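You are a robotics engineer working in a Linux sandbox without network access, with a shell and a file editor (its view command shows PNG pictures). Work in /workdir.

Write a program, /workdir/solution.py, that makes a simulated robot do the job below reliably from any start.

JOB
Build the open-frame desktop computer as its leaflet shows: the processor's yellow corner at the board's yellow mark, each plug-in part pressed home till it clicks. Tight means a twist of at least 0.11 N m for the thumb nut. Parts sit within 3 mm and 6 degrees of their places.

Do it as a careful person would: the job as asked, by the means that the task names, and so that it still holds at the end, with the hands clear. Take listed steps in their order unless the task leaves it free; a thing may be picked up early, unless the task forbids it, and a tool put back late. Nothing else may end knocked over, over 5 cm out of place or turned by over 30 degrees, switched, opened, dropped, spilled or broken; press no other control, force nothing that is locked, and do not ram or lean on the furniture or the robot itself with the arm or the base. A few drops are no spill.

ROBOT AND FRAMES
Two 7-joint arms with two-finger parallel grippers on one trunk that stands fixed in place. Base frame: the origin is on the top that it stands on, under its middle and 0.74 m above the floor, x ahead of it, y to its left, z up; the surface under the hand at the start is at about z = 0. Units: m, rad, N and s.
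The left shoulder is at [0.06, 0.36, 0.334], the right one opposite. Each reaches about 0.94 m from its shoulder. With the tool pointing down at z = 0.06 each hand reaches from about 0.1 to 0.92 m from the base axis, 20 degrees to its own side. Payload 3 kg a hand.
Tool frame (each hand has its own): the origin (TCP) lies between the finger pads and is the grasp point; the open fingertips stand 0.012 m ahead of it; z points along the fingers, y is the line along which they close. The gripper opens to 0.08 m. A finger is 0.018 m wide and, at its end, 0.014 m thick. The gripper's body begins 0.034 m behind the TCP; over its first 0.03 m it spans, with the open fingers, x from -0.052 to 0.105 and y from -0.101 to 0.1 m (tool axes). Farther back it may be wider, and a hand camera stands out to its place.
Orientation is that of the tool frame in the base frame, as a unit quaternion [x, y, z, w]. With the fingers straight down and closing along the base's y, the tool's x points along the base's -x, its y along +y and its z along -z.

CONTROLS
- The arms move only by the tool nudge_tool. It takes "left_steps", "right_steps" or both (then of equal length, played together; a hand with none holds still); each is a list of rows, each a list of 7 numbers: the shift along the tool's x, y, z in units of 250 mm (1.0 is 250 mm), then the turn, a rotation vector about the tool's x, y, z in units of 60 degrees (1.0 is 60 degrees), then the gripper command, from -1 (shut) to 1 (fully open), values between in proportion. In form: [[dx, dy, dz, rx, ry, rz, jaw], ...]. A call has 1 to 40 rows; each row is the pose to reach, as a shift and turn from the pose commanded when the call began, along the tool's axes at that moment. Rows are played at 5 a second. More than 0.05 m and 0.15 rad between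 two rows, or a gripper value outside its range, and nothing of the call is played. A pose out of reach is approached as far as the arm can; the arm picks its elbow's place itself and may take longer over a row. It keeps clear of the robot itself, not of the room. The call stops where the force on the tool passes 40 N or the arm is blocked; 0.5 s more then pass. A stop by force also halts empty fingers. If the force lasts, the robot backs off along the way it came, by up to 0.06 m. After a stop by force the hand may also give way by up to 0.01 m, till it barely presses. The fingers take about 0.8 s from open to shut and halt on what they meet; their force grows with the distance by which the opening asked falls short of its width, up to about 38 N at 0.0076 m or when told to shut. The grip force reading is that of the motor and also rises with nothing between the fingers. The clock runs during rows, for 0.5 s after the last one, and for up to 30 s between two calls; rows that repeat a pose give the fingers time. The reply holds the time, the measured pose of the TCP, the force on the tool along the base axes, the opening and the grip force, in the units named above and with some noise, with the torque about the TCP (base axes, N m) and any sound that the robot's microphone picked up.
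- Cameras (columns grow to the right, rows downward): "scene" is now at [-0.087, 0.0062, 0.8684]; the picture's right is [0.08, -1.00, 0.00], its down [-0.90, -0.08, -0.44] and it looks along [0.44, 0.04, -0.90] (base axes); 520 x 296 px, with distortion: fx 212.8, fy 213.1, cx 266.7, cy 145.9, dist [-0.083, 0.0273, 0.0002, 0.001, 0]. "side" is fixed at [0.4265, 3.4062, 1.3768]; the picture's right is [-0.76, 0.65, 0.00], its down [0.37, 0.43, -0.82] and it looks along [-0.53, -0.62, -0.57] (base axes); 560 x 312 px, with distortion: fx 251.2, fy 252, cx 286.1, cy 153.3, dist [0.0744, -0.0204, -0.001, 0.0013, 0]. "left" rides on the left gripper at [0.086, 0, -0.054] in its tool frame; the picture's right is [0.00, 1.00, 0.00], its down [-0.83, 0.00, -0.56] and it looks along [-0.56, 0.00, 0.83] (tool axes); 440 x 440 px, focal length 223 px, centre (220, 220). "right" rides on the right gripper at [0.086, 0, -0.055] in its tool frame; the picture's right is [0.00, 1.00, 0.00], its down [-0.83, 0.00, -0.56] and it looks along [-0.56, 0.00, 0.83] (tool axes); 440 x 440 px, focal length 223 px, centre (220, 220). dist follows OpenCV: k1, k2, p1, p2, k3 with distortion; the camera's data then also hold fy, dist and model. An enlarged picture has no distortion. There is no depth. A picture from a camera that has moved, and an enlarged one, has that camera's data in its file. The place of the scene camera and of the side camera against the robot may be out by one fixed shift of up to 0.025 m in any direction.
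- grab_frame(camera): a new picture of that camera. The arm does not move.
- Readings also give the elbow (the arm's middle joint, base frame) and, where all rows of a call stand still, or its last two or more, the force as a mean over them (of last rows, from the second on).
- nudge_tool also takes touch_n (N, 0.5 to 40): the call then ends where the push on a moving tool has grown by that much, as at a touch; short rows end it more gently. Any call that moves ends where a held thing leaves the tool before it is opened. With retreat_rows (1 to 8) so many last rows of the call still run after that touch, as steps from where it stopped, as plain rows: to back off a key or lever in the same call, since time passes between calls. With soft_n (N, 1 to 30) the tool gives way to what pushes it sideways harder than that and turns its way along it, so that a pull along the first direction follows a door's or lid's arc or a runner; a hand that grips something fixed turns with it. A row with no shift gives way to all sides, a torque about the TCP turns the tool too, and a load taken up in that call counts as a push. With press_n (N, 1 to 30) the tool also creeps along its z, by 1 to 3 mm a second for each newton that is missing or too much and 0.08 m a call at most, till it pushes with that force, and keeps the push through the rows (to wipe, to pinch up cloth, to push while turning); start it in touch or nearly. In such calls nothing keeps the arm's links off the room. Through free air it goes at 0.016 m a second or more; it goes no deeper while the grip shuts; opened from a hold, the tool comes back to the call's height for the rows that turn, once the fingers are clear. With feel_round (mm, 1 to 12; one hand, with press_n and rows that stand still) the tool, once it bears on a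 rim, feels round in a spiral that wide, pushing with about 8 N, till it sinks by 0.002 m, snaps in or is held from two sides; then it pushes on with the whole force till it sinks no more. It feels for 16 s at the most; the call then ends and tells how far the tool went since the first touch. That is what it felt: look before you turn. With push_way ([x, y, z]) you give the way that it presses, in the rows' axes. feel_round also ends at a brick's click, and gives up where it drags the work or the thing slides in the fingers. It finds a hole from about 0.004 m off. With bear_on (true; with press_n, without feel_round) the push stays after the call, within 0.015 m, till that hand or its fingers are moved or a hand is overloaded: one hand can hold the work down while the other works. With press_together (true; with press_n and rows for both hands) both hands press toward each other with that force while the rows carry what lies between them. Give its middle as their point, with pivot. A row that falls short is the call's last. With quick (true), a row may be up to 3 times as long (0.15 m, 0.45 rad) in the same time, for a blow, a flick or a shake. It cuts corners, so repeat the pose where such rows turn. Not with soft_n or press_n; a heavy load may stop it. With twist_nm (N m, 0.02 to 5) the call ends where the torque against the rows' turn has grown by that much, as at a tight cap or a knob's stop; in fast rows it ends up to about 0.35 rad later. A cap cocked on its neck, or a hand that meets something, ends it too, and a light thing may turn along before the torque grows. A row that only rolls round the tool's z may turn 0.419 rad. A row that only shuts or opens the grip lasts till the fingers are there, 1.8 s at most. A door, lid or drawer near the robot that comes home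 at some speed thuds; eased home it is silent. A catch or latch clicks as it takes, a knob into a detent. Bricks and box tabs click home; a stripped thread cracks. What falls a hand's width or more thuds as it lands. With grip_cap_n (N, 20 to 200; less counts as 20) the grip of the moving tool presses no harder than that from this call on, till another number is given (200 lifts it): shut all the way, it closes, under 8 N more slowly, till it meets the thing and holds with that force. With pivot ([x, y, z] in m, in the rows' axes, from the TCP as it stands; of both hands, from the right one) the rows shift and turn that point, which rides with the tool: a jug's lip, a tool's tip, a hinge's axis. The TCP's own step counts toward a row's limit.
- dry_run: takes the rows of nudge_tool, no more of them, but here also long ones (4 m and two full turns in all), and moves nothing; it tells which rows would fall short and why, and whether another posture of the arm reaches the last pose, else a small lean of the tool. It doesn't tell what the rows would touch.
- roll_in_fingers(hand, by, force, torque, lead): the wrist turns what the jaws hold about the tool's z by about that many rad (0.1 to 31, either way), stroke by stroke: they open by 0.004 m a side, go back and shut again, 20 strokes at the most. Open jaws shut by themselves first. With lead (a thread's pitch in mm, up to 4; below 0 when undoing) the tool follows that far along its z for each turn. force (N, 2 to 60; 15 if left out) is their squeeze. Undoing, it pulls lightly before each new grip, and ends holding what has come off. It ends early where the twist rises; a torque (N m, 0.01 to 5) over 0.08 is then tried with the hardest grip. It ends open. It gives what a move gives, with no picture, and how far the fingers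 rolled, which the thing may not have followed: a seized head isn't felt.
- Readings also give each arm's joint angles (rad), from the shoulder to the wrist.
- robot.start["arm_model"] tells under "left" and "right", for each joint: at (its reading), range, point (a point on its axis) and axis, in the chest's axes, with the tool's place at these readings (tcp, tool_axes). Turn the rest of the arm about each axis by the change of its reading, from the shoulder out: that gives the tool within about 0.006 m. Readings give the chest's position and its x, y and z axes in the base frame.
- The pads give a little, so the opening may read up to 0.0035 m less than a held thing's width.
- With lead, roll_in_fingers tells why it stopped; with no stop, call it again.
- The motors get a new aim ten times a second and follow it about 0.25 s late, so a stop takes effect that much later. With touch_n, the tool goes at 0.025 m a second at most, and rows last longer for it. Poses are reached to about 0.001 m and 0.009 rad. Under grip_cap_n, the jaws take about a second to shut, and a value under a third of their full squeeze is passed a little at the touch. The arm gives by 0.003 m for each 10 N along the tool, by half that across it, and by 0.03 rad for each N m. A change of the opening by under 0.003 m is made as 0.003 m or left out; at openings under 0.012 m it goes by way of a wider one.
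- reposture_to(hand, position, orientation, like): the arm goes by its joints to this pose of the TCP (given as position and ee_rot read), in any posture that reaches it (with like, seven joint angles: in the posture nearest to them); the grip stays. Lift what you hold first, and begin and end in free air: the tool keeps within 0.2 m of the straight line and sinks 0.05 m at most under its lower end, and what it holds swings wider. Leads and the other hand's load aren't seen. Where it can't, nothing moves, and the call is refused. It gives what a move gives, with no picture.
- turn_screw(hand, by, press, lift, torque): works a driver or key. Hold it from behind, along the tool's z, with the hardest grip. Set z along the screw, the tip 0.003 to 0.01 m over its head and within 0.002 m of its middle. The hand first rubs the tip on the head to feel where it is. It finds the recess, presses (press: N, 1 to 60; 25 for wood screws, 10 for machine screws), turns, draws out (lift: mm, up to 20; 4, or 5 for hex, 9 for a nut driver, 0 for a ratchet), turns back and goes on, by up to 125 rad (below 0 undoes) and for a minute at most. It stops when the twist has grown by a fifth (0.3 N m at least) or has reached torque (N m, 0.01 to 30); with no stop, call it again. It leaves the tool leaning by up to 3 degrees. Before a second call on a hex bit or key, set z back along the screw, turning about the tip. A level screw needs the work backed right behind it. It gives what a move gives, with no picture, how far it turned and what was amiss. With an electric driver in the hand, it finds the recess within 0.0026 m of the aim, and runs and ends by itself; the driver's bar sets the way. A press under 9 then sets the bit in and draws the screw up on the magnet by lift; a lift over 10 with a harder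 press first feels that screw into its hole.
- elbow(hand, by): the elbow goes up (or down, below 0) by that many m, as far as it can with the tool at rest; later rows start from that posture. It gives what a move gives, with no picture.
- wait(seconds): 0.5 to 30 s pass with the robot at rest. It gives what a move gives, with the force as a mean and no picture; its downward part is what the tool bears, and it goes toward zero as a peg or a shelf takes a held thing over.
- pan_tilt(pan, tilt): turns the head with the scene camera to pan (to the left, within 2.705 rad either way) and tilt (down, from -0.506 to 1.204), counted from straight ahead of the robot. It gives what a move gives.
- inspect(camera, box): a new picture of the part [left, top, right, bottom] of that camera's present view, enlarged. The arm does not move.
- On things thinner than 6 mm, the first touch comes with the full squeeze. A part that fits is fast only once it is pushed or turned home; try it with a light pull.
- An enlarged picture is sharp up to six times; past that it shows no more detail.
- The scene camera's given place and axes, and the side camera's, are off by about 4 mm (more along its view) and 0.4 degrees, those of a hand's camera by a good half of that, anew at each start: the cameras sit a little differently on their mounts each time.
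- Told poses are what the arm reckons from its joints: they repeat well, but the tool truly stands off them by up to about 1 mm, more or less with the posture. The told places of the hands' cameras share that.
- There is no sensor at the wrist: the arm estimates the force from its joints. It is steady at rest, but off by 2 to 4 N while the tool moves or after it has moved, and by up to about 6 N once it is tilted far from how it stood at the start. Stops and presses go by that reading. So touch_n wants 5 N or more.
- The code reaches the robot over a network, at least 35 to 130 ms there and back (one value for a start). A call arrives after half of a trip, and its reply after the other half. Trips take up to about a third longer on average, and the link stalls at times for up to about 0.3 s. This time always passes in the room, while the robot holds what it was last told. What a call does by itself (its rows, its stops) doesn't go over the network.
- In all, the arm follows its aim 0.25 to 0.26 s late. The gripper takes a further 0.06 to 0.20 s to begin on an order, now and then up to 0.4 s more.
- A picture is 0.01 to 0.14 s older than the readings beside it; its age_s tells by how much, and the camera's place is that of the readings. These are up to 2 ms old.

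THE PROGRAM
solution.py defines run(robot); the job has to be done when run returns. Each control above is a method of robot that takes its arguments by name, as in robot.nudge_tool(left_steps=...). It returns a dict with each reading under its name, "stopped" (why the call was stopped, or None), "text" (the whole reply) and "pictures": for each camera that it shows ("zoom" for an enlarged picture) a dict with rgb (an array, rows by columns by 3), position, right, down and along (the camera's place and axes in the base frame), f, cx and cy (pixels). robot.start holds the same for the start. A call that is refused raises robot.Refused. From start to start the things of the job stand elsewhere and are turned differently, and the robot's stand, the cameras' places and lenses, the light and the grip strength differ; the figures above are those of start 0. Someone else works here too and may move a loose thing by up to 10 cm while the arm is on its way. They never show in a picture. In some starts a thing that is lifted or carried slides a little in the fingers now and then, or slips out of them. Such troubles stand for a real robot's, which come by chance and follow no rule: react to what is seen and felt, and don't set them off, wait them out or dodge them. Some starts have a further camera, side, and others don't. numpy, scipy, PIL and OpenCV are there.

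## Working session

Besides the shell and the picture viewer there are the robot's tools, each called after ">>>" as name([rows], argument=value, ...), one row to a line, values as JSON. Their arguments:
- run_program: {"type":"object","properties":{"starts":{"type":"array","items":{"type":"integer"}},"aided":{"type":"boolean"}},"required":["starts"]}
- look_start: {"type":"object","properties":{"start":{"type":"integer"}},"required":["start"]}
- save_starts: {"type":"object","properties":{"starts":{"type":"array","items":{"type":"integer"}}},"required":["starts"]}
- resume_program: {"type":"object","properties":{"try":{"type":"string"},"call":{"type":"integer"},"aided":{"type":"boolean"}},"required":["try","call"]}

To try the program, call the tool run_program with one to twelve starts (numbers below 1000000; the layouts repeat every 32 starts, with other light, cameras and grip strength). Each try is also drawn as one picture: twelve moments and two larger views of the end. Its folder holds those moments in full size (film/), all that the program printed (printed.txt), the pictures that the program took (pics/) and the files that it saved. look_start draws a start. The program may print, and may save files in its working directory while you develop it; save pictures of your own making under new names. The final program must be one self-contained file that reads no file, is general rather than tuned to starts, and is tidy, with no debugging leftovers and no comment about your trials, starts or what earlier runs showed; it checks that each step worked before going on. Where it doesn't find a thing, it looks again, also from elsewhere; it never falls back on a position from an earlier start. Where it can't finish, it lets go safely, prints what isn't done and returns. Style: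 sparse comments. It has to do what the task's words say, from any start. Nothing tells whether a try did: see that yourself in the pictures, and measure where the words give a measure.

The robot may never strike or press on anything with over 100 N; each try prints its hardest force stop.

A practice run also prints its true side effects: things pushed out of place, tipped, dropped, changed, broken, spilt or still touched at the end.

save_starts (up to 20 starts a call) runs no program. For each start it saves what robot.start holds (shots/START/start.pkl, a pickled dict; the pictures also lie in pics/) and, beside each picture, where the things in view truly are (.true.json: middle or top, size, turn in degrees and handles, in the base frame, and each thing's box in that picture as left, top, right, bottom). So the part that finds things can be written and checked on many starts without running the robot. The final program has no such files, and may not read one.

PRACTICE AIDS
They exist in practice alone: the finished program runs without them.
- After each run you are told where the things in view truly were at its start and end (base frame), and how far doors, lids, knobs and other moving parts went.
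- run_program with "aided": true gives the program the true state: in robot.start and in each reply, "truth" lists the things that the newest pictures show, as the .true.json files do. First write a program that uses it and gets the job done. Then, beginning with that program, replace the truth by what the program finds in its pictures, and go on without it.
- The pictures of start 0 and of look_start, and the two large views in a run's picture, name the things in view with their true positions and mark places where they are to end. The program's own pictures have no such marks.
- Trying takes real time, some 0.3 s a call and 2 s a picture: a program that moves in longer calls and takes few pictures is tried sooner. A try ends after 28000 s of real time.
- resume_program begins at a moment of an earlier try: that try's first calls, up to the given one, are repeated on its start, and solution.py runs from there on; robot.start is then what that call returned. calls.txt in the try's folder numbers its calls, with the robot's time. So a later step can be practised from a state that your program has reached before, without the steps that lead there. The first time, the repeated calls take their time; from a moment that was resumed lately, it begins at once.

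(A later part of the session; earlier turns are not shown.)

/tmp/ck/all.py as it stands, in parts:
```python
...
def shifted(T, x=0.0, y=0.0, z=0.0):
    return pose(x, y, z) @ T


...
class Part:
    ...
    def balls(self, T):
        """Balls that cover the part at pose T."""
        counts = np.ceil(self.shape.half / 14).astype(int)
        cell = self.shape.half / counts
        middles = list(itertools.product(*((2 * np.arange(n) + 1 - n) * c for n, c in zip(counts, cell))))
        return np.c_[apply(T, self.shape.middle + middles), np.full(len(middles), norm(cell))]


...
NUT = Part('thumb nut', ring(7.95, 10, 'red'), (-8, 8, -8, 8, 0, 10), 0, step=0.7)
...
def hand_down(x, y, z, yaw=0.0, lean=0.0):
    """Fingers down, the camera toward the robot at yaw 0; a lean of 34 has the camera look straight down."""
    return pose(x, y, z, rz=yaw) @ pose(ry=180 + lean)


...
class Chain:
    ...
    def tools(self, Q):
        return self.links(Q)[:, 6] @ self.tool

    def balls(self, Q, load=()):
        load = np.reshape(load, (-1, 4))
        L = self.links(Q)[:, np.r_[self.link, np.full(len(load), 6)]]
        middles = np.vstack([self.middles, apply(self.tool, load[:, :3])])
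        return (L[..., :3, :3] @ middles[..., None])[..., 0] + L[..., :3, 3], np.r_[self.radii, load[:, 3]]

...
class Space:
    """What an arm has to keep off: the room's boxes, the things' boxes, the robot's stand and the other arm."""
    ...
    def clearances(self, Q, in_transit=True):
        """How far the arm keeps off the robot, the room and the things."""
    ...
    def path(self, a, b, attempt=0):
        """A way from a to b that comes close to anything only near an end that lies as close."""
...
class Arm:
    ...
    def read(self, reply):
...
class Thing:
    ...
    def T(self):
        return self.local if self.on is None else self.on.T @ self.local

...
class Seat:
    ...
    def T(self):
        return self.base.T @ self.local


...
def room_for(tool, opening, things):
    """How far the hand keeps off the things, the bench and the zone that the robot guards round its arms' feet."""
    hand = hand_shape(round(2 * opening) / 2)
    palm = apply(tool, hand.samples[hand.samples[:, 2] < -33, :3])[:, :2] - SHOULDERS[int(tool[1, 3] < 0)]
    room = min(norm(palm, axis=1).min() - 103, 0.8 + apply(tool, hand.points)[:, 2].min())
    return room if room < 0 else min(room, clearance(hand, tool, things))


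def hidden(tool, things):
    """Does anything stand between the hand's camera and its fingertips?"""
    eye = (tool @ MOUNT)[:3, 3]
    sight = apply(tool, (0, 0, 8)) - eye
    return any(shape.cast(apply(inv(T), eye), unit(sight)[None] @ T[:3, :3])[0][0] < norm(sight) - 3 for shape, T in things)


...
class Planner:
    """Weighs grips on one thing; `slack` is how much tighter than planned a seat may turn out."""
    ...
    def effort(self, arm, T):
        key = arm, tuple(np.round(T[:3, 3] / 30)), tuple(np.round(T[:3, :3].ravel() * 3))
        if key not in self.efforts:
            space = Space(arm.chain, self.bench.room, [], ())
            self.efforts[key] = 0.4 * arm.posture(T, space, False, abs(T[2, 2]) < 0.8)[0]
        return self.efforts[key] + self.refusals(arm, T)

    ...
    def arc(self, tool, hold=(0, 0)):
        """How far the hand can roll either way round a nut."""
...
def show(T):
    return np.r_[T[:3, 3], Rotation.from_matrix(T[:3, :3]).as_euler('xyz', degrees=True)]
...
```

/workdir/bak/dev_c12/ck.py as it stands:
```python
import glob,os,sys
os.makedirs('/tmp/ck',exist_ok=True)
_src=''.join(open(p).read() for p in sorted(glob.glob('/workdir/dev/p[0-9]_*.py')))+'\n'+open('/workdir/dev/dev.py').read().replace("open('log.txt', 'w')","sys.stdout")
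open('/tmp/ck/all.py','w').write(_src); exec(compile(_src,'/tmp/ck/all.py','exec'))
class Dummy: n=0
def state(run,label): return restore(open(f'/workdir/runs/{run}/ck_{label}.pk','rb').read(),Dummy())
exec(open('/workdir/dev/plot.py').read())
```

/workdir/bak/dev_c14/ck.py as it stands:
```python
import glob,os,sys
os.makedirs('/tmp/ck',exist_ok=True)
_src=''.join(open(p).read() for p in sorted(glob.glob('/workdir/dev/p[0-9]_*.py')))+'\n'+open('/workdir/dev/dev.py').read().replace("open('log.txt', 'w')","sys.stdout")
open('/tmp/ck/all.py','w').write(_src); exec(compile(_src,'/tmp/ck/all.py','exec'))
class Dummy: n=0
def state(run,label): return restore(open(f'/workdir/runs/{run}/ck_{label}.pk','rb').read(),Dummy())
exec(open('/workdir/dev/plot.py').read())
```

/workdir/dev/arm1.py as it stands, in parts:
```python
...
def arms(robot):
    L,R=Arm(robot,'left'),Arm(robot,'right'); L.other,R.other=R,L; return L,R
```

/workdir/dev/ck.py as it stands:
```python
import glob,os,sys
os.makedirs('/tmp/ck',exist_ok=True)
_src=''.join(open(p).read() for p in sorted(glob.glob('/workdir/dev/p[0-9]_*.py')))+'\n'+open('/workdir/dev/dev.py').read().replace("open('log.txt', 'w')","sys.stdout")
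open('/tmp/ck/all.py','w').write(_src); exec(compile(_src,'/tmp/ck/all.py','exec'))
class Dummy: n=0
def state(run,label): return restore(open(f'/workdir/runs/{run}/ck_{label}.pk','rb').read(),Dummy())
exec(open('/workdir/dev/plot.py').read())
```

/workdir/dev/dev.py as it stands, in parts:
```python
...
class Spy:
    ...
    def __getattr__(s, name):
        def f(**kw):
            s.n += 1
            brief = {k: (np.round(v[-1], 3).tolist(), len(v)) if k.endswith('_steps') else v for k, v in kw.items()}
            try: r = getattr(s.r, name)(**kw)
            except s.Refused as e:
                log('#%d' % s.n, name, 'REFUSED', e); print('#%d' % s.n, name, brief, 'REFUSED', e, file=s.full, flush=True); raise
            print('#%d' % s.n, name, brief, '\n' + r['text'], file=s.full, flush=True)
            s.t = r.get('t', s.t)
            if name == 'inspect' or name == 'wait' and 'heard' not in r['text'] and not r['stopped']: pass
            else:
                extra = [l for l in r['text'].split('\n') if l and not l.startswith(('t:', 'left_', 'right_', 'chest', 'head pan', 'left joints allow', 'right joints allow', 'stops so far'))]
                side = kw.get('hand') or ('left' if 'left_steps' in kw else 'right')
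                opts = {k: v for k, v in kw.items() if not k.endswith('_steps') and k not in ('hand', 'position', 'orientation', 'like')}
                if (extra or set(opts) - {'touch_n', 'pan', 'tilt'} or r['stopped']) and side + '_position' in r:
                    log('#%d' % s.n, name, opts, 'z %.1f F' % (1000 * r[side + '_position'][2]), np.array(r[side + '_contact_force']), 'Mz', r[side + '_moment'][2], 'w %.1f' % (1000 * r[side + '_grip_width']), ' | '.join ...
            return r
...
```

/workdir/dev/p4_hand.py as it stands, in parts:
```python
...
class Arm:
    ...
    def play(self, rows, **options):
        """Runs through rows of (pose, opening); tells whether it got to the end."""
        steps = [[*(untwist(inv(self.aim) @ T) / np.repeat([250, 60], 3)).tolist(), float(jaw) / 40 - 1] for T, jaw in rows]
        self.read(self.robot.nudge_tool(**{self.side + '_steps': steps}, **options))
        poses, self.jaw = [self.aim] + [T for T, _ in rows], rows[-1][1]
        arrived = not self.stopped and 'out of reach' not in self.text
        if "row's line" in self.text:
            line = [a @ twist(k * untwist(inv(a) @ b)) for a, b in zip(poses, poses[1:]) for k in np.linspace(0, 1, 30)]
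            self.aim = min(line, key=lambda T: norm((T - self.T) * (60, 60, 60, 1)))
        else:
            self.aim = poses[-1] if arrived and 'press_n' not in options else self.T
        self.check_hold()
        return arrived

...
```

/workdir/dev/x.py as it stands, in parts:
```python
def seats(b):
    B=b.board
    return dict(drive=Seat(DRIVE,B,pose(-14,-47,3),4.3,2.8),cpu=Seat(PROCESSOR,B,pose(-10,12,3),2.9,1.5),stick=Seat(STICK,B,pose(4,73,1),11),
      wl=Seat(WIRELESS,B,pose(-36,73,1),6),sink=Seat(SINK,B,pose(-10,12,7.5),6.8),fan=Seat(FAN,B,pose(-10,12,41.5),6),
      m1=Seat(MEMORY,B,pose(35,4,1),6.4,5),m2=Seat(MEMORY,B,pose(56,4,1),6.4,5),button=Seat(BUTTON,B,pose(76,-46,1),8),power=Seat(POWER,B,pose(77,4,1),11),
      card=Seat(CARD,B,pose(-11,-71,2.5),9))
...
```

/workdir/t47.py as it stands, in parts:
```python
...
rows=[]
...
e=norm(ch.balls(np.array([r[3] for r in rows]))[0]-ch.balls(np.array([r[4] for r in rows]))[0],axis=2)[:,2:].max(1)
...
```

```bash
cd /workdir && cat >> t47.py <<'E'
print()
Lk=np.array([r[3] for r in rows])
for lo in np.arange(-1.7,-0.8,0.1):
    s=(Lk[:,1]>=lo)&(Lk[:,1]<lo+.1)&(np.abs(Lk[:,[0,2]]).max(1)>0.05)
    if s.any(): print('q2 %.1f'%lo,s.sum(),np.percentile(e[s],[50,90,100]).round(),(e[s]>40).sum())
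print()
for i in np.flatnonzero(e>30):
    r=rows[i]; arm=b.arms[r[2]=='right']; sp=Space(arm.chain,b.room,[],())
    B,rad=arm.chain.balls(r[3])
    print(r[0],r[1],r[2][0],r[3],'e%.0f'%e[i],'own',sp.clearances(r[3])[0,0].round(),sp.clearances(r[4])[0,0].round(),'elbow',B[0,5:7].mean(0).round(),'->',arm.chain.balls(r[4])[0][0,5:7].mean(0).round(),'tool',arm.chain.tools(r[3])[0][:3,3].round())
E
python3 t47.py | sed -n '23,200p' | cut -c1-200
```

```text
q2 -1.7 2 [289. 476. 523.] 2
q2 -1.6 5 [119. 339. 386.] 4
q2 -1.5 7 [  9. 146. 152.] 2
q2 -1.4 10 [  4. 119. 292.] 2
q2 -1.3 11 [  9. 236. 257.] 4
q2 -1.2 18 [ 11. 150. 378.] 3
q2 -1.1 39 [ 6. 17. 94.] 1
q2 -1.0 54 [  5.  19. 189.] 3
q2 -0.9 54 [ 5. 19. 32.] 0

036_start1 #780 l [-0.86  0.68  1.69  2.6   1.83 -0.54 -2.74] e43 own 86.0 101.0 elbow [247. 453. 586.] -> [223. 426. 609.] tool [385. 126. 169.]
036_start10 #1989 r [ 0.73 -0.32 -0.03  2.62 -0.6   0.16 -2.44] e43 own 129.0 153.0 elbow [  45. -376.  660.] -> [  50. -370.  660.] tool [431.  -6. 354.]
036_start13 #156 l [ 1.57 -1.02  0.78  2.15 -1.2   0.5   1.29] e94 own 182.0 181.0 elbow [  2. 599. 549.] -> [ 62. 550. 599.] tool [-371.  158.  752.]
036_start13 #158 l [ 1.86 -0.71  0.68  1.93 -1.41  0.78  1.18] e31 own 157.0 156.0 elbow [ 56. 525. 616.] -> [ 73. 504. 627.] tool [-371.  158.  832.]
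036_start13 #1379 r [-1.11 -1.26  0.66  2.14 -1.13  2.21  0.3 ] e257 own 21.0 158.0 elbow [-19. -86. 493.] -> [ -77. -292.  623.] tool [ 116. -333.  758.]
036_start3 #549 l [-2.6   1.08  2.35  2.95 -0.76  1.25 -0.59] e42 own 31.0 26.0 elbow [-124.  540.  535.] -> [-119.  571.  508.] tool [324. 415. 248.]
038_start1 #154 l [ 2.51  0.1  -1.75  2.56  1.61 -0.5  -0.65] e41 own 94.0 98.0 elbow [ 95. 285. 650.] -> [ 69. 255. 643.] tool [502. 196. 281.]
038_start13 #1817 l [ 1.37 -0.82 -1.25  2.92 -0.76  1.73  1.23] e32 own 1.0 1.0 elbow [ 95. 584. 569.] -> [ 87. 561. 590.] tool [209. 371. 166.]
038_start8 #376 l [-0.28  1.13  2.76  2.08 -0.39  2.91 -3.41] e295 own 97.0 97.0 elbow [311. 402. 538.] -> [ 92. 576. 577.] tool [173. 252. 596.]
038_start8 #382 l [ 0.22  1.49  2.78  2.84 -0.38  1.49 -3.02] e37 own 92.0 95.0 elbow [355. 264. 435.] -> [361. 298. 446.] tool [-148.  290.  414.]
038_start8 #776 r [ 2.68 -0.97 -0.29  2.11  1.24  1.59  0.19] e189 own 39.0 38.0 elbow [ 265. -435.  577.] -> [ 111. -535.  605.] tool [-162. -305.  821.]
038_start8 #909 r [ 0.98 -1.17  0.75  2.28  0.   -0.36  0.58] e120 own 26.0 26.0 elbow [-136. -550.  514.] -> [ -65. -531.  583.] tool [-277.  -65.  830.]
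038_start8 #910 r [ 0.5  -1.52  0.42  1.8   0.34  0.38  0.8 ] e386 own 147.0 146.0 elbow [-230. -479.  425.] -> [  62. -505.  627.] tool [-273. -222.  982.]
038_start8 #995 r [-0.67  1.08  2.08  1.88  0.05  2.91 -2.5 ] e115 own 189.0 186.0 elbow [ 308. -464.  519.] -> [ 234. -466.  589.] tool [ 292. -257.  547.]
038_start8 #1140 r [ 2.47 -1.35 -0.55  2.79  0.57  1.26  0.65] e100 own 62.0 62.0 elbow [ 316. -509.  472.] -> [ 243. -558.  518.] tool [-116. -183.  508.]
038_start8 #1209 l [ 0.3  -1.1   0.33  0.77  1.51  0.92  0.  ] e220 own 293.0 279.0 elbow [-184.  407.  547.] -> [-89. 405. 621.] tool [-519.  282. 1021.]
038_start8 #1218 l [ 1.05 -1.3   0.76  1.75 -0.24  1.04 -0.2 ] e292 own 182.0 181.0 elbow [-133.  582.  475.] -> [ 37. 463. 643.] tool [-317.  187.  838.]
038_start8 #1219 l [ 0.4  -1.51  0.44  2.05  0.1   1.42 -0.07] e269 own 46.0 46.0 elbow [-240.  449.  427.] -> [-55. 574. 553.] tool [  6. 143. 758.]
038_start8 #1296 r [ 0.88 -1.53  0.81  2.09  0.62  2.48 -0.77] e119 own 149.0 149.0 elbow [-186. -563.  404.] -> [-111. -593.  487.] tool [-227. -262.  451.]
038_start8 #1304 r [ 2.76 -1.24 -0.18  1.54  0.67  0.7   1.27] e216 own 309.0 302.0 elbow [ 318. -447.  514.] -> [ 170. -546.  579.] tool [ 203. -331. 1092.]
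038_start8 #1884 l [ 2.5  -1.43  1.09  2.77  1.47  0.53 -0.24] e152 own 45.0 46.0 elbow [264. 602. 415.] -> [269. 512. 534.] tool [-339.  496.  453.]
038_start8 #1885 l [ 1.65 -1.49  0.77  2.67  1.2   0.84 -0.08] e142 own 90.0 100.0 elbow [ 28. 674. 419.] -> [126. 629. 507.] tool [-292.  185.  537.]
038_start8 #1886 l [ 0.8  -1.54  0.45  2.57  0.93  1.16  0.08] e113 own 18.0 18.0 elbow [-184.  560.  418.] -> [-99. 615. 463.] tool [-26.  56. 608.]
038_start8 #1922 l [ 1.46 -1.63  1.29  2.61  0.92  2.88 -0.14] e54 own 47.0 47.0 elbow [-54. 666. 339.] -> [-37. 667. 389.] tool [-163.  469.  272.]
038_start9 #454 r [ 1.3  -1.    0.42  2.94  1.74 -0.45 -2.19] e46 own 23.0 29.0 elbow [ -32. -568.  568.] -> [ -74. -562.  553.] tool [196. -66. 473.]
038_start9 #461 r [ 2.76 -1.28 -0.06  1.62  0.66  0.65  1.34] e236 own 299.0 292.0 elbow [ 321. -459.  504.] -> [ 154. -579.  558.] tool [ 164. -398. 1085.]
038_start9 #528 r [ 1.34 -0.98  0.62  1.83  0.59  2.93 -1.17] e62 own 156.0 146.0 elbow [ -38. -567.  567.] -> [  13. -557.  590.] tool [-172. -409.  618.]
038_start9 #551 l [ 1.86 -1.63 -0.02  2.2   0.46  1.24 -0.98] e523 own 218.0 161.0 elbow [153. 666. 398.] -> [-128.  285.  591.] tool [ -7. 353. 813.]
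038_start9 #561 l [ 2.76 -1.17 -0.09  1.74  0.43  2.07  0.83] e378 own 261.0 227.0 elbow [304. 450. 532.] -> [-14. 529. 604.] tool [  3. 398. 780.]
038_start9 #610 l [ 1.43 -1.24 -0.41  2.73  1.03  1.27  1.2 ] e192 own 87.0 92.0 elbow [ 53. 635. 509.] -> [-98. 534. 560.] tool [ 81.  92. 586.]
038_start9 #689 r [-0.67  1.08  2.1   1.89  0.06  2.91 -2.52] e115 own 188.0 184.0 elbow [ 307. -465.  520.] -> [ 233. -469.  589.] tool [ 285. -260.  552.]
041_start12 #1755 r [-2.58  0.61  2.76  2.87 -1.42  0.82  0.4 ] e60 own 48.0 37.0 elbow [ -24. -450.  637.] -> [  -8. -504.  619.] tool [ 452. -345.  286.]
```

```bash
cd /workdir && awk '/checkpoint 16/,/checkpoint 15/' runs/041_start15/log.txt | grep -v 'option\|^pinches' | sed 's/stopped in row//; s/nudge_tool//; s/(on line)//' | cut -c1-170 | head -90
```

```text
== checkpoint 16 call 251 t 318.1 real 293
plan main board 2.45 right grip -72.7,2.4,20.0,180.0,0.0,90.0 depth 22 open 40.7 335.9,346.5,43.1,180.0,-0.0,2.4 None
locate main board 0.53 0.17 336.1,274.7,22.9,0.3,0.0,-88.1 moved -0.5,0.9,-0.1,0.0,-0.3,-0.5
locate main board 0.54 0.22 336.3,274.9,23.0,0.3,-0.1,-87.7 moved 0.2,0.2,0.1,-0.2,-0.0,0.4
room 6.0
width 25.1 for 24.7 N 28.3 -0.5,-0.1,0.2
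regard main board 0.58 0.1,-0.1,0.2,-0.4 0.58 0.1,-0.1,0.3,-0.4 
base 0.46 -0.3,-1.5,-0.0 308.8,34.2,-0.1,173.8 
regard main board 0.56 0.1,-0.1,-0.1,-0.1 0.57 0.1,-0.1,-0.1,-0.1 
base 0.61 3.8,22.5,-0.2 312.6,56.7,-0.4,173.9 wide
regard main board 0.55 -0.1,0.0,-0.0,0.1 0.55 -0.1,0.0,-0.1,0.1 
rise 0.0 depth 22.0
#282  {'touch_n': 7} z 60.5 F -0.3,0.4,-2.2 Mz 0.12 w 24.9  5 (right hand): TOUCH 
lowered 0 0 -0.3,0.4,12.1 0.8
#285  {'touch_n': 7} z 59.9 F 0.2,0.9,-2.0 Mz 0.11 w 24.9  5 (right hand): TOUCH 
lowered 1.3 0 -0.2,1.2,11.3 1.0
#288  {'touch_n': 7} z 59.8 F 0.3,-0.6,-1.0 Mz 0.15 w 24.9  4 (right hand): TOUCH 
lowered -1.3 0 -0.5,-0.5,11.2 2.4
#291  {'touch_n': 7} z 59.2 F 0.1,-0.1,-2.4 Mz 0.08 w 24.9  6 (right hand): TOUCH 
lowered 0 1.2 0.6,-0.0,10.6 0.6
#294  {'touch_n': 7} z 59.0 F -0.6,-0.5,-3.6 Mz 0.07 w 24.9  5 (right hand): TOUCH 
lowered 0 -1.2 -1.6,0.7,10.6 -0.4
#297  {'touch_n': 7} z 58.0 F -0.5,0.0,-2.5 Mz -0.01 w 24.9  6 (right hand): TOUCH 
lowered 2.6 0 -0.6,2.8,9.3 1.1
#300  {'touch_n': 7} z 57.8 F -0.1,-0.5,-2.0 Mz 0.1 w 24.9  6 (right hand): TOUCH 
lowered -2.6 0 -0.9,-2.5,9.3 1.1
base 0.5 1.9,10.0,0.0 314.4,66.8,-0.4,176.7 wide
regard main board 0.4 -0.2,-0.0,0.2,-0.8 0.52 0.1,-0.1,0.3,-3.1 SLID
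base 0.41 1.0,22.9,-0.6 315.5,89.7,-1.0,175.9 wide
regard main board 0.55 -0.1,0.0,0.1,0.3 0.55 -0.1,0.1,0.1,0.3 
side look 1.27 589.1,73.8,221.2,180.0,8.0,-3.3
  base 0.12 1.1,4.1,0.0
rise 0.0 depth 22.0
#322  {'touch_n': 7} z 60.8 F 0.1,0.0,-2.7 Mz -0.01 w 24.9  5 (right hand): TOUCH 
lowered 0 0 -0.4,-0.3,12.8 -0.3
#325  {'touch_n': 7} z 60.6 F 0.4,1.2,-3.2 Mz -0.02 w 24.9  4 (right hand): TOUCH 
lowered 1.3 0 -0.3,1.0,12.6 0.4
#328  {'touch_n': 7} z 60.8 F 1.4,0.7,-3.0 Mz 0.14 w 24.9  5 (right hand): TOUCH 
lowered -1.3 0 -0.6,-1.8,12.9 -0.4
#331  {'touch_n': 7} z 60.9 F 1.1,1.0,-2.7 Mz 0.01 w 24.9  4 (right hand): TOUCH 
lowered 0 1.2 0.7,-0.7,12.7 0.2
#334  {'touch_n': 7} z 61.0 F -0.5,0.2,-2.3 Mz 0.08 w 24.9  4 (right hand): TOUCH 
lowered 0 -1.2 -1.6,-0.2,13.1 1.2
#337  {'touch_n': 7} z 60.9 F 1.4,-0.4,-1.9 Mz 0.17 w 24.9  5 (right hand): TOUCH 
lowered 2.6 0 -0.4,2.1,12.9 1.1
#340  {'touch_n': 7} z 60.9 F -0.4,0.2,-2.7 Mz 0.17 w 24.9  4 (right hand): TOUCH 
lowered -2.6 0 -0.3,-2.8,12.9 -0.3
base 0.33 -4.4,-1.5,0.0 311.1,88.1,-1.0,176.2 
regard main board 0.54 0.1,-0.0,-0.0,-0.2 0.53 0.1,0.0,-0.0,-0.3 
base 0.38 4.1,3.4,0.1 315.1,91.6,-0.9,175.3 
regard main board 0.56 -0.1,0.0,0.1,0.2 0.55 -0.1,0.0,0.1,0.1 
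side look 1.24 588.6,73.0,221.3,180.0,8.0,-3.9
  base 0.25 -2.0,1.7,0.4
  part 0.43 -0.1,-0.0,1.4,0.4
rise 0.0 depth 20.5
#365  {'touch_n': 7} z 60.8 F 0.0,0.2,-2.7 Mz 0.11 w 24.9  5 (right hand): TOUCH 
lowered 0 0 -0.3,0.1,11.0 0.6
#368  {'touch_n': 7} z 60.8 F 0.9,1.2,-1.7 Mz 0.15 w 24.9  5 (right hand): TOUCH 
lowered 1.3 0 -0.2,1.1,11.0 1.2
#371  {'touch_n': 7} z 60.8 F 0.4,-1.1,0.5 Mz 0.21 w 24.9  5 (right hand): TOUCH 
lowered -1.3 0 -0.8,-0.7,11.0 4.6
#374  {'touch_n': 7} z 60.7 F 0.2,0.2,-1.2 Mz 0.31 w 24.9  5 (right hand): TOUCH 
lowered 0 1.2 0.8,0.0,10.9 1.0
#377  {'touch_n': 7} z 60.6 F -2.1,-1.2,-0.2 Mz 0.27 w 24.9  5 (right hand): TOUCH 
lowered 0 -1.2 -1.8,0.3,10.8 3.1
#380  {'touch_n': 7} z 60.8 F 0.8,0.7,-2.0 Mz 0.05 w 24.9  5 (right hand): TOUCH 
lowered 2.6 0 -0.5,3.1,11.0 2.0
#383  {'touch_n': 7} z 60.7 F 0.3,0.5,-2.2 Mz 0.17 w 24.9  5 (right hand): TOUCH 
lowered -2.6 0 -0.6,-2.1,10.9 2.2
base 0.41 -0.4,-4.4,-0.0 314.8,87.2,-0.9,175.1 
regard main board 0.45 -0.2,0.0,-0.6,0.2 0.51 0.3,-0.1,-1.4,-0.7 
regard main board 0.45 -0.2,0.0,-0.6,0.2 0.5 0.2,-0.0,-1.7,-0.4 
base 0.39 0.6,3.5,-0.1 315.3,90.7,-1.0,174.8 
regard main board 0.49 0.0,0.1,-0.3,-0.0 0.54 0.4,-0.1,-0.8,-0.9 
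regard main board 0.49 0.0,0.1,-0.3,-0.0 0.52 0.4,-0.1,-0.9,-0.7 
side look 1.23 588.4,67.5,221.2,180.0,8.0,-4.9
  base 0.25 0.6,2.6,0.9
  part 0.51 1.5,0.0,-0.3,-0.6
rise 0.0 depth 21.5
#408  {'touch_n': 7} z 60.8 F 0.1,0.8,-4.0 Mz 0.05 w 24.9  4 (right hand): TOUCH 
lowered 0 0 -0.0,-0.4,12.6 0.0
#411  {'touch_n': 7} z 60.6 F -0.4,0.9,-2.4 Mz 0.1 w 24.9  4 (right hand): TOUCH 
lowered 1.3 0 -0.1,1.6,12.4 1.7
#414  {'touch_n': 7} z 60.8 F -0.6,0.1,-2.4 Mz 0.17 w 24.9  5 (right hand): TOUCH 
lowered -1.3 0 -0.1,-1.7,12.5 1.7
#417  {'touch_n': 7} z 61.0 F 0.0,0.1,-2.8 Mz 0.28 w 24.9  5 (right hand): TOUCH 
lowered 0 1.2 0.6,-0.4,12.7 0.6
#420  {'touch_n': 7} z 60.8 F 1.1,0.1,-2.0 Mz 0.07 w 24.9  5 (right hand): TOUCH 
lowered 0 -1.2 -1.5,-0.5,12.5 1.3
#423  {'touch_n': 7} z 60.7 F 0.6,0.4,-2.6 Mz -0.03 w 24.9  4 (right hand): TOUCH 
```

```bash
cd /workdir && cat sh.py | head -30; ls runs/041_start15/2[67]?_base.pk; python3 sh.py 041_start15 '2[67]?_base' ; grep -h 'wide' runs/041_*/log.txt | cut -c1-100 | head -40; grep -c wide runs/041_*/log.txt
```

```text
"""sh.py RUN pattern... : overlays of dumped fits -> v/a.png"""
import sys; sys.path.insert(0,'dev')
from off import *
ims=[]
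for pat in sys.argv[2:]:
    for f in sorted(glob.glob(f'runs/{sys.argv[1]}*/{pat}*.pk')):
        sh,T0,T,vs,n=case(f)
        for v in vs:
            im=overlay(v,[(sh,T)],1.0).copy(); cv2.putText(im,os.path.basename(f)[:-3],(2,14),0,.5,(255,255,0),1); ims.append(im)
sheet(ims,'v/a.png',min(4,len(ims)),.9 if len(ims)>6 else 1)
runs/041_start15/271_base.pk
runs/041_start15/277_base.pk
base 0.63 0.0,-0.6,-0.5 351.8,-62.2,29.3,-87.8 wide
base 0.51 -0.2,-0.7,1.5 352.0,-62.2,30.2,-87.8 wide
base 0.48 0.2,-0.7,0.1 352.2,-61.0,29.6,-87.5 wide
base 0.44 -1.1,1.2,-0.9 223.2,-11.6,28.0,-90.7 wide
base 0.37 -1.4,1.0,-0.0 318.2,-8.7,29.7,-91.0 wide
base 0.37 -0.1,1.0,0.1 318.4,-9.3,29.5,-91.0 wide
base 0.61 3.8,22.5,-0.2 312.6,56.7,-0.4,173.9 wide
base 0.5 1.9,10.0,0.0 314.4,66.8,-0.4,176.7 wide
base 0.41 1.0,22.9,-0.6 315.5,89.7,-1.0,175.9 wide
base 0.47 -6.1,12.4,0.0 309.2,103.1,-1.0,174.5 wide
base 0.4 -12.0,-4.0,0.0 303.4,85.7,-1.5,174.2 wide
base 0.43 13.0,24.3,1.0 316.4,110.0,-0.5,174.2 wide
base 0.45 -10.1,7.9,-0.0 306.3,117.9,-0.5,174.7 wide
base 0.46 -6.0,23.7,0.8 300.4,141.6,0.3,175.3 wide
base 0.48 -11.7,-17.9,0.0 288.7,123.7,0.3,177.0 wide
base 0.3 -12.0,-0.2,-0.0 272.8,117.5,0.2,175.6 wide
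base 0.69 -10.8,4.9,-0.0 299.8,37.7,0.1,174.0 wide
base 0.65 7.9,-14.0,-0.0 307.7,23.7,0.1,174.0 wide
base 0.44 -1.2,-10.1,0.0 306.5,13.6,0.1,174.0 wide
base 0.42 1.8,-2.0,-0.0 308.3,11.6,0.1,172.4 wide
base 0.39 -1.0,-17.0,0.1 307.3,-5.3,0.1,172.5 wide
base 0.39 -0.6,-22.9,-0.2 304.1,-34.4,-0.3,175.5 wide
base 0.39 -0.7,4.1,-0.0 303.4,-30.3,-0.3,171.4 wide
base 0.3 -0.7,-11.8,-0.2 302.7,-42.1,-0.6,173.0 wide
base 0.32 2.3,-9.8,-0.1 303.4,-52.0,-0.7,173.2 wide
base 0.38 2.0,-10.4,0.0 299.2,-56.3,-0.7,172.9 wide
base 0.64 -8.5,-13.8,-0.0 290.7,-70.1,-0.7,171.9 wide
base 0.55 -12.7,-8.2,-0.3 277.9,-78.4,-1.0,172.0 wide
base 0.59 -8.1,0.2,-0.0 269.9,-78.2,-1.0,172.5 wide
base 0.27 -3.6,-11.5,0.5 266.3,-89.7,-0.5,174.0 wide
base 0.27 -9.2,8.2,-0.0 260.7,-70.0,-1.0,170.7 wide
base 0.43 1.1,0.2,-0.0 310.4,34.8,-1.0,171.9 wide
base 0.67 -0.4,2.1,-1.2 310.1,36.9,-2.3,173.9 wide
base 0.45 -0.2,-0.4,3.2 309.4,36.8,28.4,174.3 wide
base 0.41 -0.0,-0.0,-0.8 309.6,38.7,28.7,173.9 wide
base 0.46 -0.2,0.9,-0.1 295.8,50.9,29.6,-87.6 wide
base 0.69 0.8,-0.7,-0.4 362.8,-45.6,-0.6,-89.0 wide
base 0.48 0.3,0.0,-1.1 361.2,-45.9,29.7,-90.0 wide
base 0.49 0.8,0.7,-0.5 361.9,-45.8,29.4,-89.6 wide
base 0.59 0.1,-0.6,4.1 294.3,-54.5,-0.5,176.3 wide
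runs/041_start1/log.txt:3
runs/041_start12/log.txt:1
runs/041_start13/log.txt:2
runs/041_start15/log.txt:29
runs/041_start3/log.txt:1
runs/041_start6/log.txt:3
runs/041_start8/log.txt:1
runs/041_start9/log.txt:1
```

View /workdir/v/a.png

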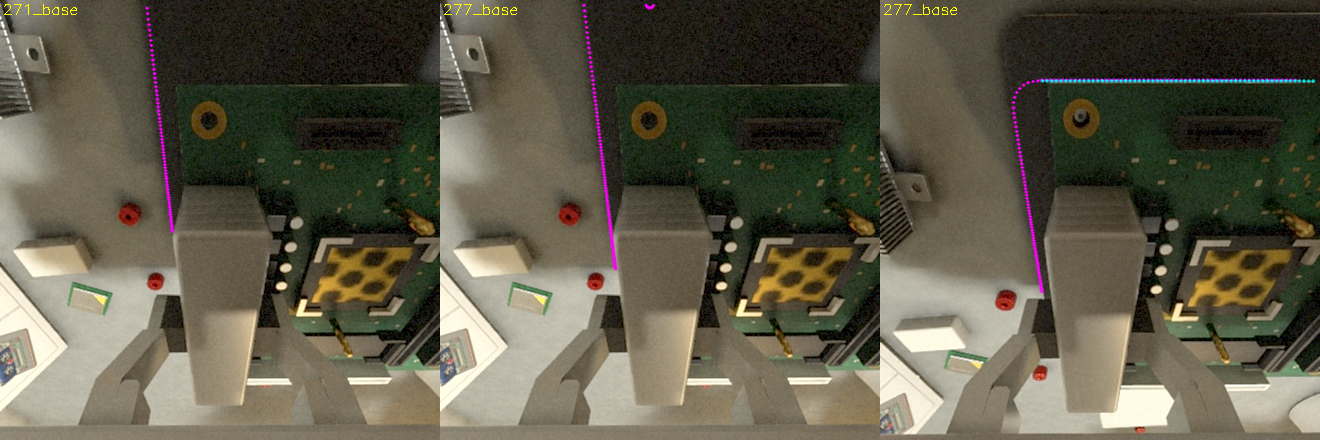

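```bash
cd /workdir && f(){ sed 's/stopped in row//; s/nudge_tool//; s/(on line)//; s/(the readings.*//' | cut -c1-200; }; grep -B7 -A10 '^#408' runs/041_start3/log.txt | f; echo; grep -B14 -A14 '^#743' runs/041_start3/log.txt | f; echo; grep -B14 -A16 '^#1550' runs/041_start15/log.txt | f; grep -A3 '^#743' runs/041_start3/full.txt | cut -c1-420 | head -3;  grep -A22 '^#743' runs/041_start3/full.txt | grep -i stopped | cut -c1-500
```

```text
#386 reposture_to REFUSED it found no way there; nothing moved
base 0.63 -0.8,-0.0,1.8 297.0,50.6,28.5,-86.5 
regard thumb nut 0.77 -0.0,-0.0,0.2,-0.0 0.78 -0.2,-0.0,0.4,-0.0 
base 0.6 -0.4,0.1,1.4 296.8,51.0,29.8,-86.3 
stud 0.77 -0.0,-0.4
regard thumb nut 0.76 -0.1,-0.1,0.1,-0.0 0.76 -0.1,-0.1,0.2,-0.0 
rise 0.0 depth 6.5
#408  {'touch_n': 7} z 48.9 F -1.2,-0.3,2.3 Mz -0.03 w 14.6  6 (left hand): the force on the tool passed its limit at 40 N 
lowered 0 0 -0.4,-0.3,4.1 2.4
arc [((4, 0), np.int64(-26), np.int64(40)), ((4, 0), np.int64(-26), np.int64(40)), ((3, -12), np.int64(-24), np.int64(42))] (np.int64(-56), np.int64(56)) 216.1,121.5,46.3,180.0,0.0,143.5
  nut seen 0.78 -0.1,-0.5,-0.5
  nut seen 0.8 0.1,0.5,-1.3
strokes 160.0 0.85
  nut seen 0.8 0.1,0.3,-1.7
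strokes 320.0 1.2
  nut seen 0.78 -0.0,-0.0,-2.3
strokes 480.0 1.79
  nut seen 0.8 0.0,0.3,-2.6

regard thumb nut 0.82 0.0,-0.0,-0.1,-0.0 0.82 0.1,-0.0,-0.1,-0.0 
rise 0.0 depth 7.0
#700  {'touch_n': 7} z 47.2 F -0.9,1.0,-0.4 Mz 0.19 w 14.1  6 (left hand): TOUCH 
lowered 0 0 1.0,-0.3,3.5 -0.9
arc [((3, 0), np.int64(-46), np.int64(62)), ((4, 0), np.int64(-48), np.int64(64)), ((-3, 0), np.int64(-6), np.int64(28))] (np.int64(-56), np.int64(56)) 368.2,130.9,45.4,180.0,0.0,3.4
  nut seen 0.77 -0.5,0.5,-0.2
  nut seen 0.77 -0.4,0.4,-1.2
strokes 248.0 0.96
  nut seen 0.78 -0.5,0.4,-1.6
strokes 496.0 1.39
  nut seen 0.77 -0.5,0.4,-2.1
strokes 744.0 1.9
  nut seen 0.78 -0.6,0.5,-2.7
strokes 992.0 2.42
#743  {} z 45.7 F -3.2,1.8,2.7 Mz -0.07 w 14.7  21 (left hand): the force on the tool passed its limit at 40 N 
  nut seen 0.79 -1.1,0.9,-3.3
strokes 1240.0 3.05
#748  {} z 45.6 F -3.4,1.2,1.5 Mz -0.05 w 14.7  1 (left hand): the force on the tool passed its limit at 40 N 
  nut seen 0.8 -0.8,0.7,-3.4
strokes 1488.0 3.15
  nut seen 0.77 -0.4,0.3,-3.9
strokes 1736.0 3.71
#760  {'twist_nm': 0.28} z 45.1 F 1.1,-1.1,2.2 Mz 0.06 w 14.2 
#765  {'twist_nm': 0.28} z 44.9 F 0.0,0.1,1.3 Mz -0.02 w 13.9 
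#770  {'twist_nm': 0.28} z 44.6 F -0.3,-0.2,0.0 Mz 0.06 w 14.7 
#775  {'twist_nm': 0.28} z 44.6 F -1.8,0.2,2.3 Mz 0.02 w 14.0 
#780  {'twist_nm': 0.28} z 45.2 F -1.6,4.2,1.7 Mz -0.03 w 14.1 
#785  {'twist_nm': 0.28} z 44.6 F -1.5,4.3,1.3 Mz 0.11 w 14.7 
#790  {'twist_nm': 0.28} z 44.9 F -2.2,2.2,1.5 Mz 0.08 w 13.9  9 (left hand): the torque grew by the amount asked; the commanded pose is now the measured one

strokes 1440.0 3.1
  nut seen 0.68 0.5,-0.2,-3.3
strokes 1600.0 3.19
  nut seen 0.69 0.3,-0.1,-3.6
strokes 1760.0 3.53
#1508  {'twist_nm': 0.1946} z 44.7 F 0.5,-1.1,0.7 Mz 0.2 w 14.1 
#1513  {'twist_nm': 0.1946} z 44.9 F -0.8,-1.1,1.4 Mz 0.06 w 14.3  2 (left hand): the torque grew by the amount asked; the commanded pose is now the measured one
#1518  {'twist_nm': 0.1946} z 45.0 F -1.1,-0.5,1.5 Mz 0.15 w 14.1 
#1523  {'twist_nm': 0.1946} z 44.9 F -1.8,1.1,1.9 Mz 0.01 w 14.1 
#1528  {'twist_nm': 0.1946} z 44.8 F -0.7,0.2,0.4 Mz 0.05 w 14.1 
#1533  {'twist_nm': 0.1946} z 44.9 F -0.3,-1.3,3.4 Mz -0.01 w 14.1  2 (left hand): the torque grew by the amount asked; the commanded pose is now the measured one
#1538  {'twist_nm': 0.1946} z 44.8 F -0.8,-2.6,1.2 Mz -0.06 w 14.1  3 (left hand): the torque grew by the amount asked; the commanded pose is now the measured one
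#1543  {'twist_nm': 0.1946} z 44.8 F -1.7,0.8,1.6 Mz 0.04 w 14.1  3 (left hand): the torque grew by the amount asked; the commanded pose is now the measured one
  nut seen 0.66 -0.4,0.1,-3.4
#1550  {} z 44.7 F 1.7,-1.8,2.2 Mz 0.11 w 14.0  1 (left hand): the force on the tool passed its limit at 40 N 
#1553  {} z 44.7 F -0.5,0.3,1.1 Mz 0.11 w 14.0  1 (left hand): the force on the tool passed its limit at 40 N 
  nut seen 0.6 -0.9,0.4,-3.1
tighten .X...XXX -0.31
#1560  {} z 44.8 F 0.1,-1.3,1.7 Mz -0.04 w 14.0  1 (left hand): the force on the tool passed its limit at 40 N 
  nut seen 0.63 -1.2,0.5,-3.3
nut end 3.25 4.23 N 27.8 t 2201.6
== checkpoint 14 call 1582 t 2204.3 real 1815
plan thumb nut 5.78 right grip 0.0,0.0,14.0,180.0,0.0,180.0 depth 8 open 32.0 453.0,160.5,14.0,-180.0,0.0,-180.0 None
locate thumb nut 0.6 0.23 453.2,161.5,-0.6,-0.0,-0.0,0.0 moved 0.2,1.0,-0.6,-0.0,-0.0,0.0
locate thumb nut 0.72 0.29 452.8,161.4,0.4,-0.1,-0.1,0.0 moved -0.3,-0.1,1.0,-0.0,-0.1,0.0
room 3.18
width 14.6 for 16.0 N 27.9 0.0,0.1,0.2
regard thumb nut 0.8 -0.2,-0.0,-0.1,-0.0 0.8 -0.1,-0.0,-0.2,-0.0 
base 0.5 0.2,0.8,0.5 309.1,37.3,29.0,174.5 
regard thumb nut 0.8 -0.1,-0.0,0.1,-0.0 0.8 -0.1,-0.0,0.1,-0.0 
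base 0.48 -0.2,0.0,0.2 308.9,37.2,29.2,174.6 
#743 nudge_tool {'left_steps': ([0.0, 0.0, 0.0, 0.0, 0.0, 0.0, -0.512], 40)} 
t: 1289.9
left_position: [0.3689, 0.1341, 0.0457]
```

```bash
cd /workdir && for s in 1 3 6 8 9 12 13 15; do echo "== $s"; grep -E '^arc|^tighten|^nut end' runs/041_start$s/log.txt | sed 's/np.int64(\([-0-9]*\))/\1/g; s/np.float64(\([-0-9.]*\))/\1/g; s/,180.0,0.0//' | cut -c1-120 | paste -s -d' ' | sed 's/ arc/\narc/g' | sed 's/ t [0-9.]*//'; done
```

```text
== 1
arc [((4, 0), -24, 40), ((4, 0), -24, 40), ((3, -12), -24, 42)] (-56, 56) 273.6,11.8,45.3,142.5 tighten .....XX.X 0.46 tighten XXX -0.04 nut end 4.47 4.12 N 34.7
arc [((0, 0), -20, 66), ((4, 0), -30, 72), ((0, 0), -20, 66)] (-56, 56) 424.9,18.2,45.7,22.4 tighten X.X..XX 0.15 nut end 4.22 3.83 N 34.9
arc [((0, 0), -20, 60), ((4, 0), -30, 78), ((4, 0), -30, 80)] (-56, 56) 278.8,-140.3,46.1,-180.0,0.0,-147.8 tighten ........XXX -0.02 nut end 4.62 4.11 N 35.0
arc [((0, 0), -46, 88), ((-2, 0), -54, 96), ((-4, 0), -42, 94)] (-56, 56) 430.8,-133.7,46.2,122.3 tighten ...XXX 0.04 nut end 4.03 3.86 N 34.9
== 3
arc [((4, 0), -26, 40), ((4, 0), -26, 40), ((3, -12), -24, 42)] (-56, 56) 216.1,121.5,46.3,143.5 tighten .................. -0.01 tighten ...XX....XXX -0.27 nut end 5.01 3.82 N 39.7
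arc [((3, 0), -46, 62), ((4, 0), -48, 64), ((-3, 0), -6, 28)] (-56, 56) 368.2,130.9,45.4,3.4 tighten ......XXX 0.03 nut end 4.2 4.06 N 40.0
arc [((0, 0), -40, 58), ((4, 0), -50, 78), ((4, 0), -48, 76)] (-56, 56) 223.8,-28.4,44.7,-180.0,0.0,-167.4 tighten .........XXX -0.08 nut end 4.43 4.57 N 39.8
arc [((0, 0), -48, 94), ((-2, 0), -54, 96), ((-3, 0), -42, 96)] (-56, 56) 375.4,-21.1,44.8,122.8 tighten .....XXX -0.12 nut end 4.06 3.9 N 39.9
== 6
arc [((4, 0), -26, 42), ((4, 0), -26, 42), ((4, 0), -26, 42)] (-56, 56) 284.4,29.4,46.4,141.0 tighten ............XXX 0.19 nut end 4.87 3.69 N 44.2
arc [((0, 0), -48, 54), ((0, 0), -54, 60), ((2, 0), -48, 60)] (-56, 56) 436.7,32.6,46.0,-19.3 tighten .........XXX 0.12 nut end 4.44 3.89 N 43.8
arc [((0, 0), -18, 56), ((4, 0), -28, 76), ((4, 0), -28, 76)] (-56, 56) 286.6,-122.5,45.6,-180.0,0.0,-149.4 tighten .......XXX -0.18 nut end 4.32 4.19 N 44.1
arc [((0, 0), -48, 94), ((-2, 0), -54, 96), ((-3, 0), -42, 96)] (-56, 56) 438.9,-120.8,44.8,120.3 tighten .......X 0.24 tighten XX.X -0.11 nut end 4.36 4.52 N 43.9
== 8
arc [((-4, 0), -24, 40), ((-4, 0), -24, 40), ((-3, 12), -24, 42)] (-56, 56) 376.4,16.1,44.9,-180.0,0.0,-134.2 tighten ...XXX 0.04 nut end 3.72 4.54 N 37.9
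arc [((0, 0), -48, 56), ((0, 0), -54, 62), ((0, 0), -48, 56)] (-56, 56) 365.7,-135.6,45.8,-180.0,0.0,-114.2 tighten .......XXX -0.03 nut end 4.23 3.84 N 38.0
arc [((0, 0), -38, 56), ((-4, 0), -50, 78), ((-4, 0), -48, 76)] (-56, 56) 224.9,26.7,45.8,-84.4 tighten .......XXX 0.02 nut end 4.19 4.24 N 38.0
arc [((0, 0), -48, 92), ((2, 0), -52, 94), ((3, 0), -42, 96)] (-52, 56) 213.4,-124.9,45.4,-180.0,0.0,-154.2 tighten ..XXX 0.08 nut end 4.21 4.34 N 37.9
== 9
arc [((4, 0), -28, 44), ((4, 0), -28, 44), ((4, 0), -28, 44)] (-56, 56) 253.0,7.5,46.1,141.9 tighten .......X.XX -0.02 nut end 4.38 3.68 N 38.2
arc [((0, 0), -18, 64), ((4, 0), -30, 72), ((0, 0), -18, 64)] (-56, 56) 405.2,11.9,45.7,21.7 tighten ..........X 0.16 tighten XXX -0.0 nut end 4.24 3.84 N 38.5
arc [((0, 0), -40, 60), ((4, 0), -50, 80), ((4, 0), -48, 78)] (-56, 56) 257.8,-144.7,45.2,-180.0,0.0,-168.6 tighten .....XXX -0.02 nut end 4.09 4.33 N 37.7
arc [((0, 0), -46, 92), ((-2, 0), -54, 96), ((-3, 0), -42, 96)] (-56, 56) 410.3,-140.6,44.5,121.6 tighten ......XX -0.48 tighten XXX 0.16 nut end 3.78 4.39 N 38.5
== 12
arc [((-4, 0), -26, 22), ((-4, 0), -26, 22), ((-4, -12), -20, 22)] (-48, 56) 149.0,63.5,45.4,-39.6 tighten ........XX...X.XX -0.07 nut end -3.99 5.31 N 36.5
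arc [((0, 0), -18, 64), ((4, 0), -30, 72), ((0, 0), -18, 64)] (-56, 56) 301.1,65.2,45.7,19.8 tighten ...X..X.XX 0.07 nut end 4.19 4.23 N 37.2
arc [((4, 0), -26, 54), ((-2, 0), -30, 44), ((4, 0), -26, 54)] (-56, 56) 148.7,-87.6,46.0,-180.0,0.0,-170.1 tighten ............. 0.33 tighten XXX 0.07 nut end 5.04 4.26 N 36.7
arc [((0, 0), -48, 90), ((-2, 0), -54, 96), ((-4, 0), -42, 94)] (-56, 56) 300.9,-87.0,45.4,119.8 tighten X..XX 0.05 nut end 4.36 4.3 N 37.1
== 13
arc [((4, 0), -26, 42), ((4, 0), -26, 42), ((4, 0), -26, 42)] (-56, 56) 244.8,69.2,46.8,139.1 tighten ................X 0.26 tighten XXX 0.18 nut end 4.94 3.94 N 39.0
arc [((0, 0), -48, 56), ((0, 0), -54, 62), ((0, 0), -48, 56)] (-56, 56) 396.8,66.2,46.0,-20.8 tighten ........XXX -0.04 nut end 4.0 3.94 N 38.8
arc [((0, 0), -38, 56), ((4, 0), -48, 78), ((4, 0), -48, 78)] (-56, 56) 241.2,-82.4,46.1,-171.3 tighten ...........XX 0.02 tighten XXX 0.0 nut end 4.45 4.21 N 39.3
arc [((0, 0), -48, 92), ((-2, 0), -54, 96), ((-3, 0), -42, 96)] (-56, 56) 393.5,-86.1,45.6,119.0 tighten ...XXX 0.07 nut end 4.24 4.7 N 39.0
== 15
arc [((-4, 0), -24, 40), ((-4, 0), -24, 40), ((-3, 12), -24, 42)] (-56, 56) 393.3,104.4,44.8,-180.0,0.0,-135.7 tighten .X...XXX -0.31 nut end 3.25 4.23 N 27.8
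arc [((0, 0), -54, 54), ((0, 0), -54, 54), ((-2, 0), -30, 36)] (-56, 56) 377.4,-46.2,45.6,-180.0,0.0,-115.4 tighten .X.......X... -0.3 tighten .XX.X -0.06 nut end 4.44 3.96 N 27.8
arc [((0, 0), -38, 56), ((-4, 0), -50, 78), ((-4, 0), -48, 76)] (-56, 56) 241.4,119.7,45.4,-180.0,0.0,-85.7 tighten .XX.X -0.02 nut end 3.81 3.76 N 27.9
arc [((0, 0), -48, 94), ((2, 0), -54, 96), ((3, 0), -42, 96)] (-56, 56) 225.9,-31.2,45.5,-180.0,0.0,-155.8 tighten ...XXX -0.2 nut end 3.31 4.4 N 28.7
```

```bash
cd /workdir && cat t43.py; cat > t48.py <<'E'
import sys; sys.path.insert(0,'/workdir/dev')
exec(open('/workdir/dev/ck.py').read())
j=state('041_start12','15'); b=j.bench; seat=j.seats[0]; print(seat.part.name,show(seat.T))
nut=[t for t in b.things if t.part is NUT][0]
P=Planner(b,nut)
for yaw in range(0,360,15):
    tool=hand_down(*seat.T[:2,3],seat.T[2,3]+16.5,yaw)
    room=room_for(shifted(tool,z=4),20,P.things)
    if room<0: continue
    print(yaw,round(room,1),P.arc(tool),P.arc(tool,(4,0)),P.arc(tool,(-4,0)),[round(P.effort(a,tool),1) for a in b.arms],hidden(tool,P.things))
E
python3 t48.py
```

```text
import sys,time; args=[int(a) for a in sys.argv[1:]]; sys.argv=sys.argv[:1]
src=open('/workdir/t23.py').read(); exec(src[:src.index('def log')])
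LAST=[]
def log(*a): LAST.append(a)
def test(s):
    job=world(s); b=job.bench; out=[]; t0=time.time()
    for seat in job.seats[:9]:
        th=min([t for t in b.things if t.part is seat.part and not t.fitted],key=lambda t:gap(t.T,seat.T)[0])
        if seat.part is NUT:
            pl=Planner(b,th); p=pl.direct(seat)
            arm=p.arm
            if arm is None: out.append('none')
            else:
                c,_,tool=pl.easiest(arm,pl.endings(p.grip,seat)); q0=arm.q; arm.other.q=arm.other.posture(arm.other.home,arm.other.space(hands=False))[1]
                arm.q=arm.posture(tool,arm.space(),False)[1]; t1=time.time()
                job.strokes_for(arm,screwing(tool,seat),th); arm.q=q0; a=LAST[-1]
                out.append('%s %.0f (%d,%d) %s %d %s %.1fs|'%(arm.side[0],p.cost,*tool[:2,3],[(h,int(l),int(s)) for h,l,s in a[1]],0,0,time.time()-t1))
        th.put(seat.T,seat.base); th.fitted=True
        if seat.part is BOARD: th.put(th.T,None)
    return '%d %s'%(s,' '.join(out))
with multiprocessing.Pool(2) as P:
    for l in P.imap(test,args or range(16)): print(l,flush=True)
thumb nut [149.07  64.11  27.5    0.04   0.01 -89.44]
150 2.0 [-4  8] [0 0] [-16   6] [np.float64(0.4), np.float64(0.3)] True
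330 2.0 [-4  8] [-16   6] [0 0] [np.float64(0.4), np.float64(1.3)] False
```

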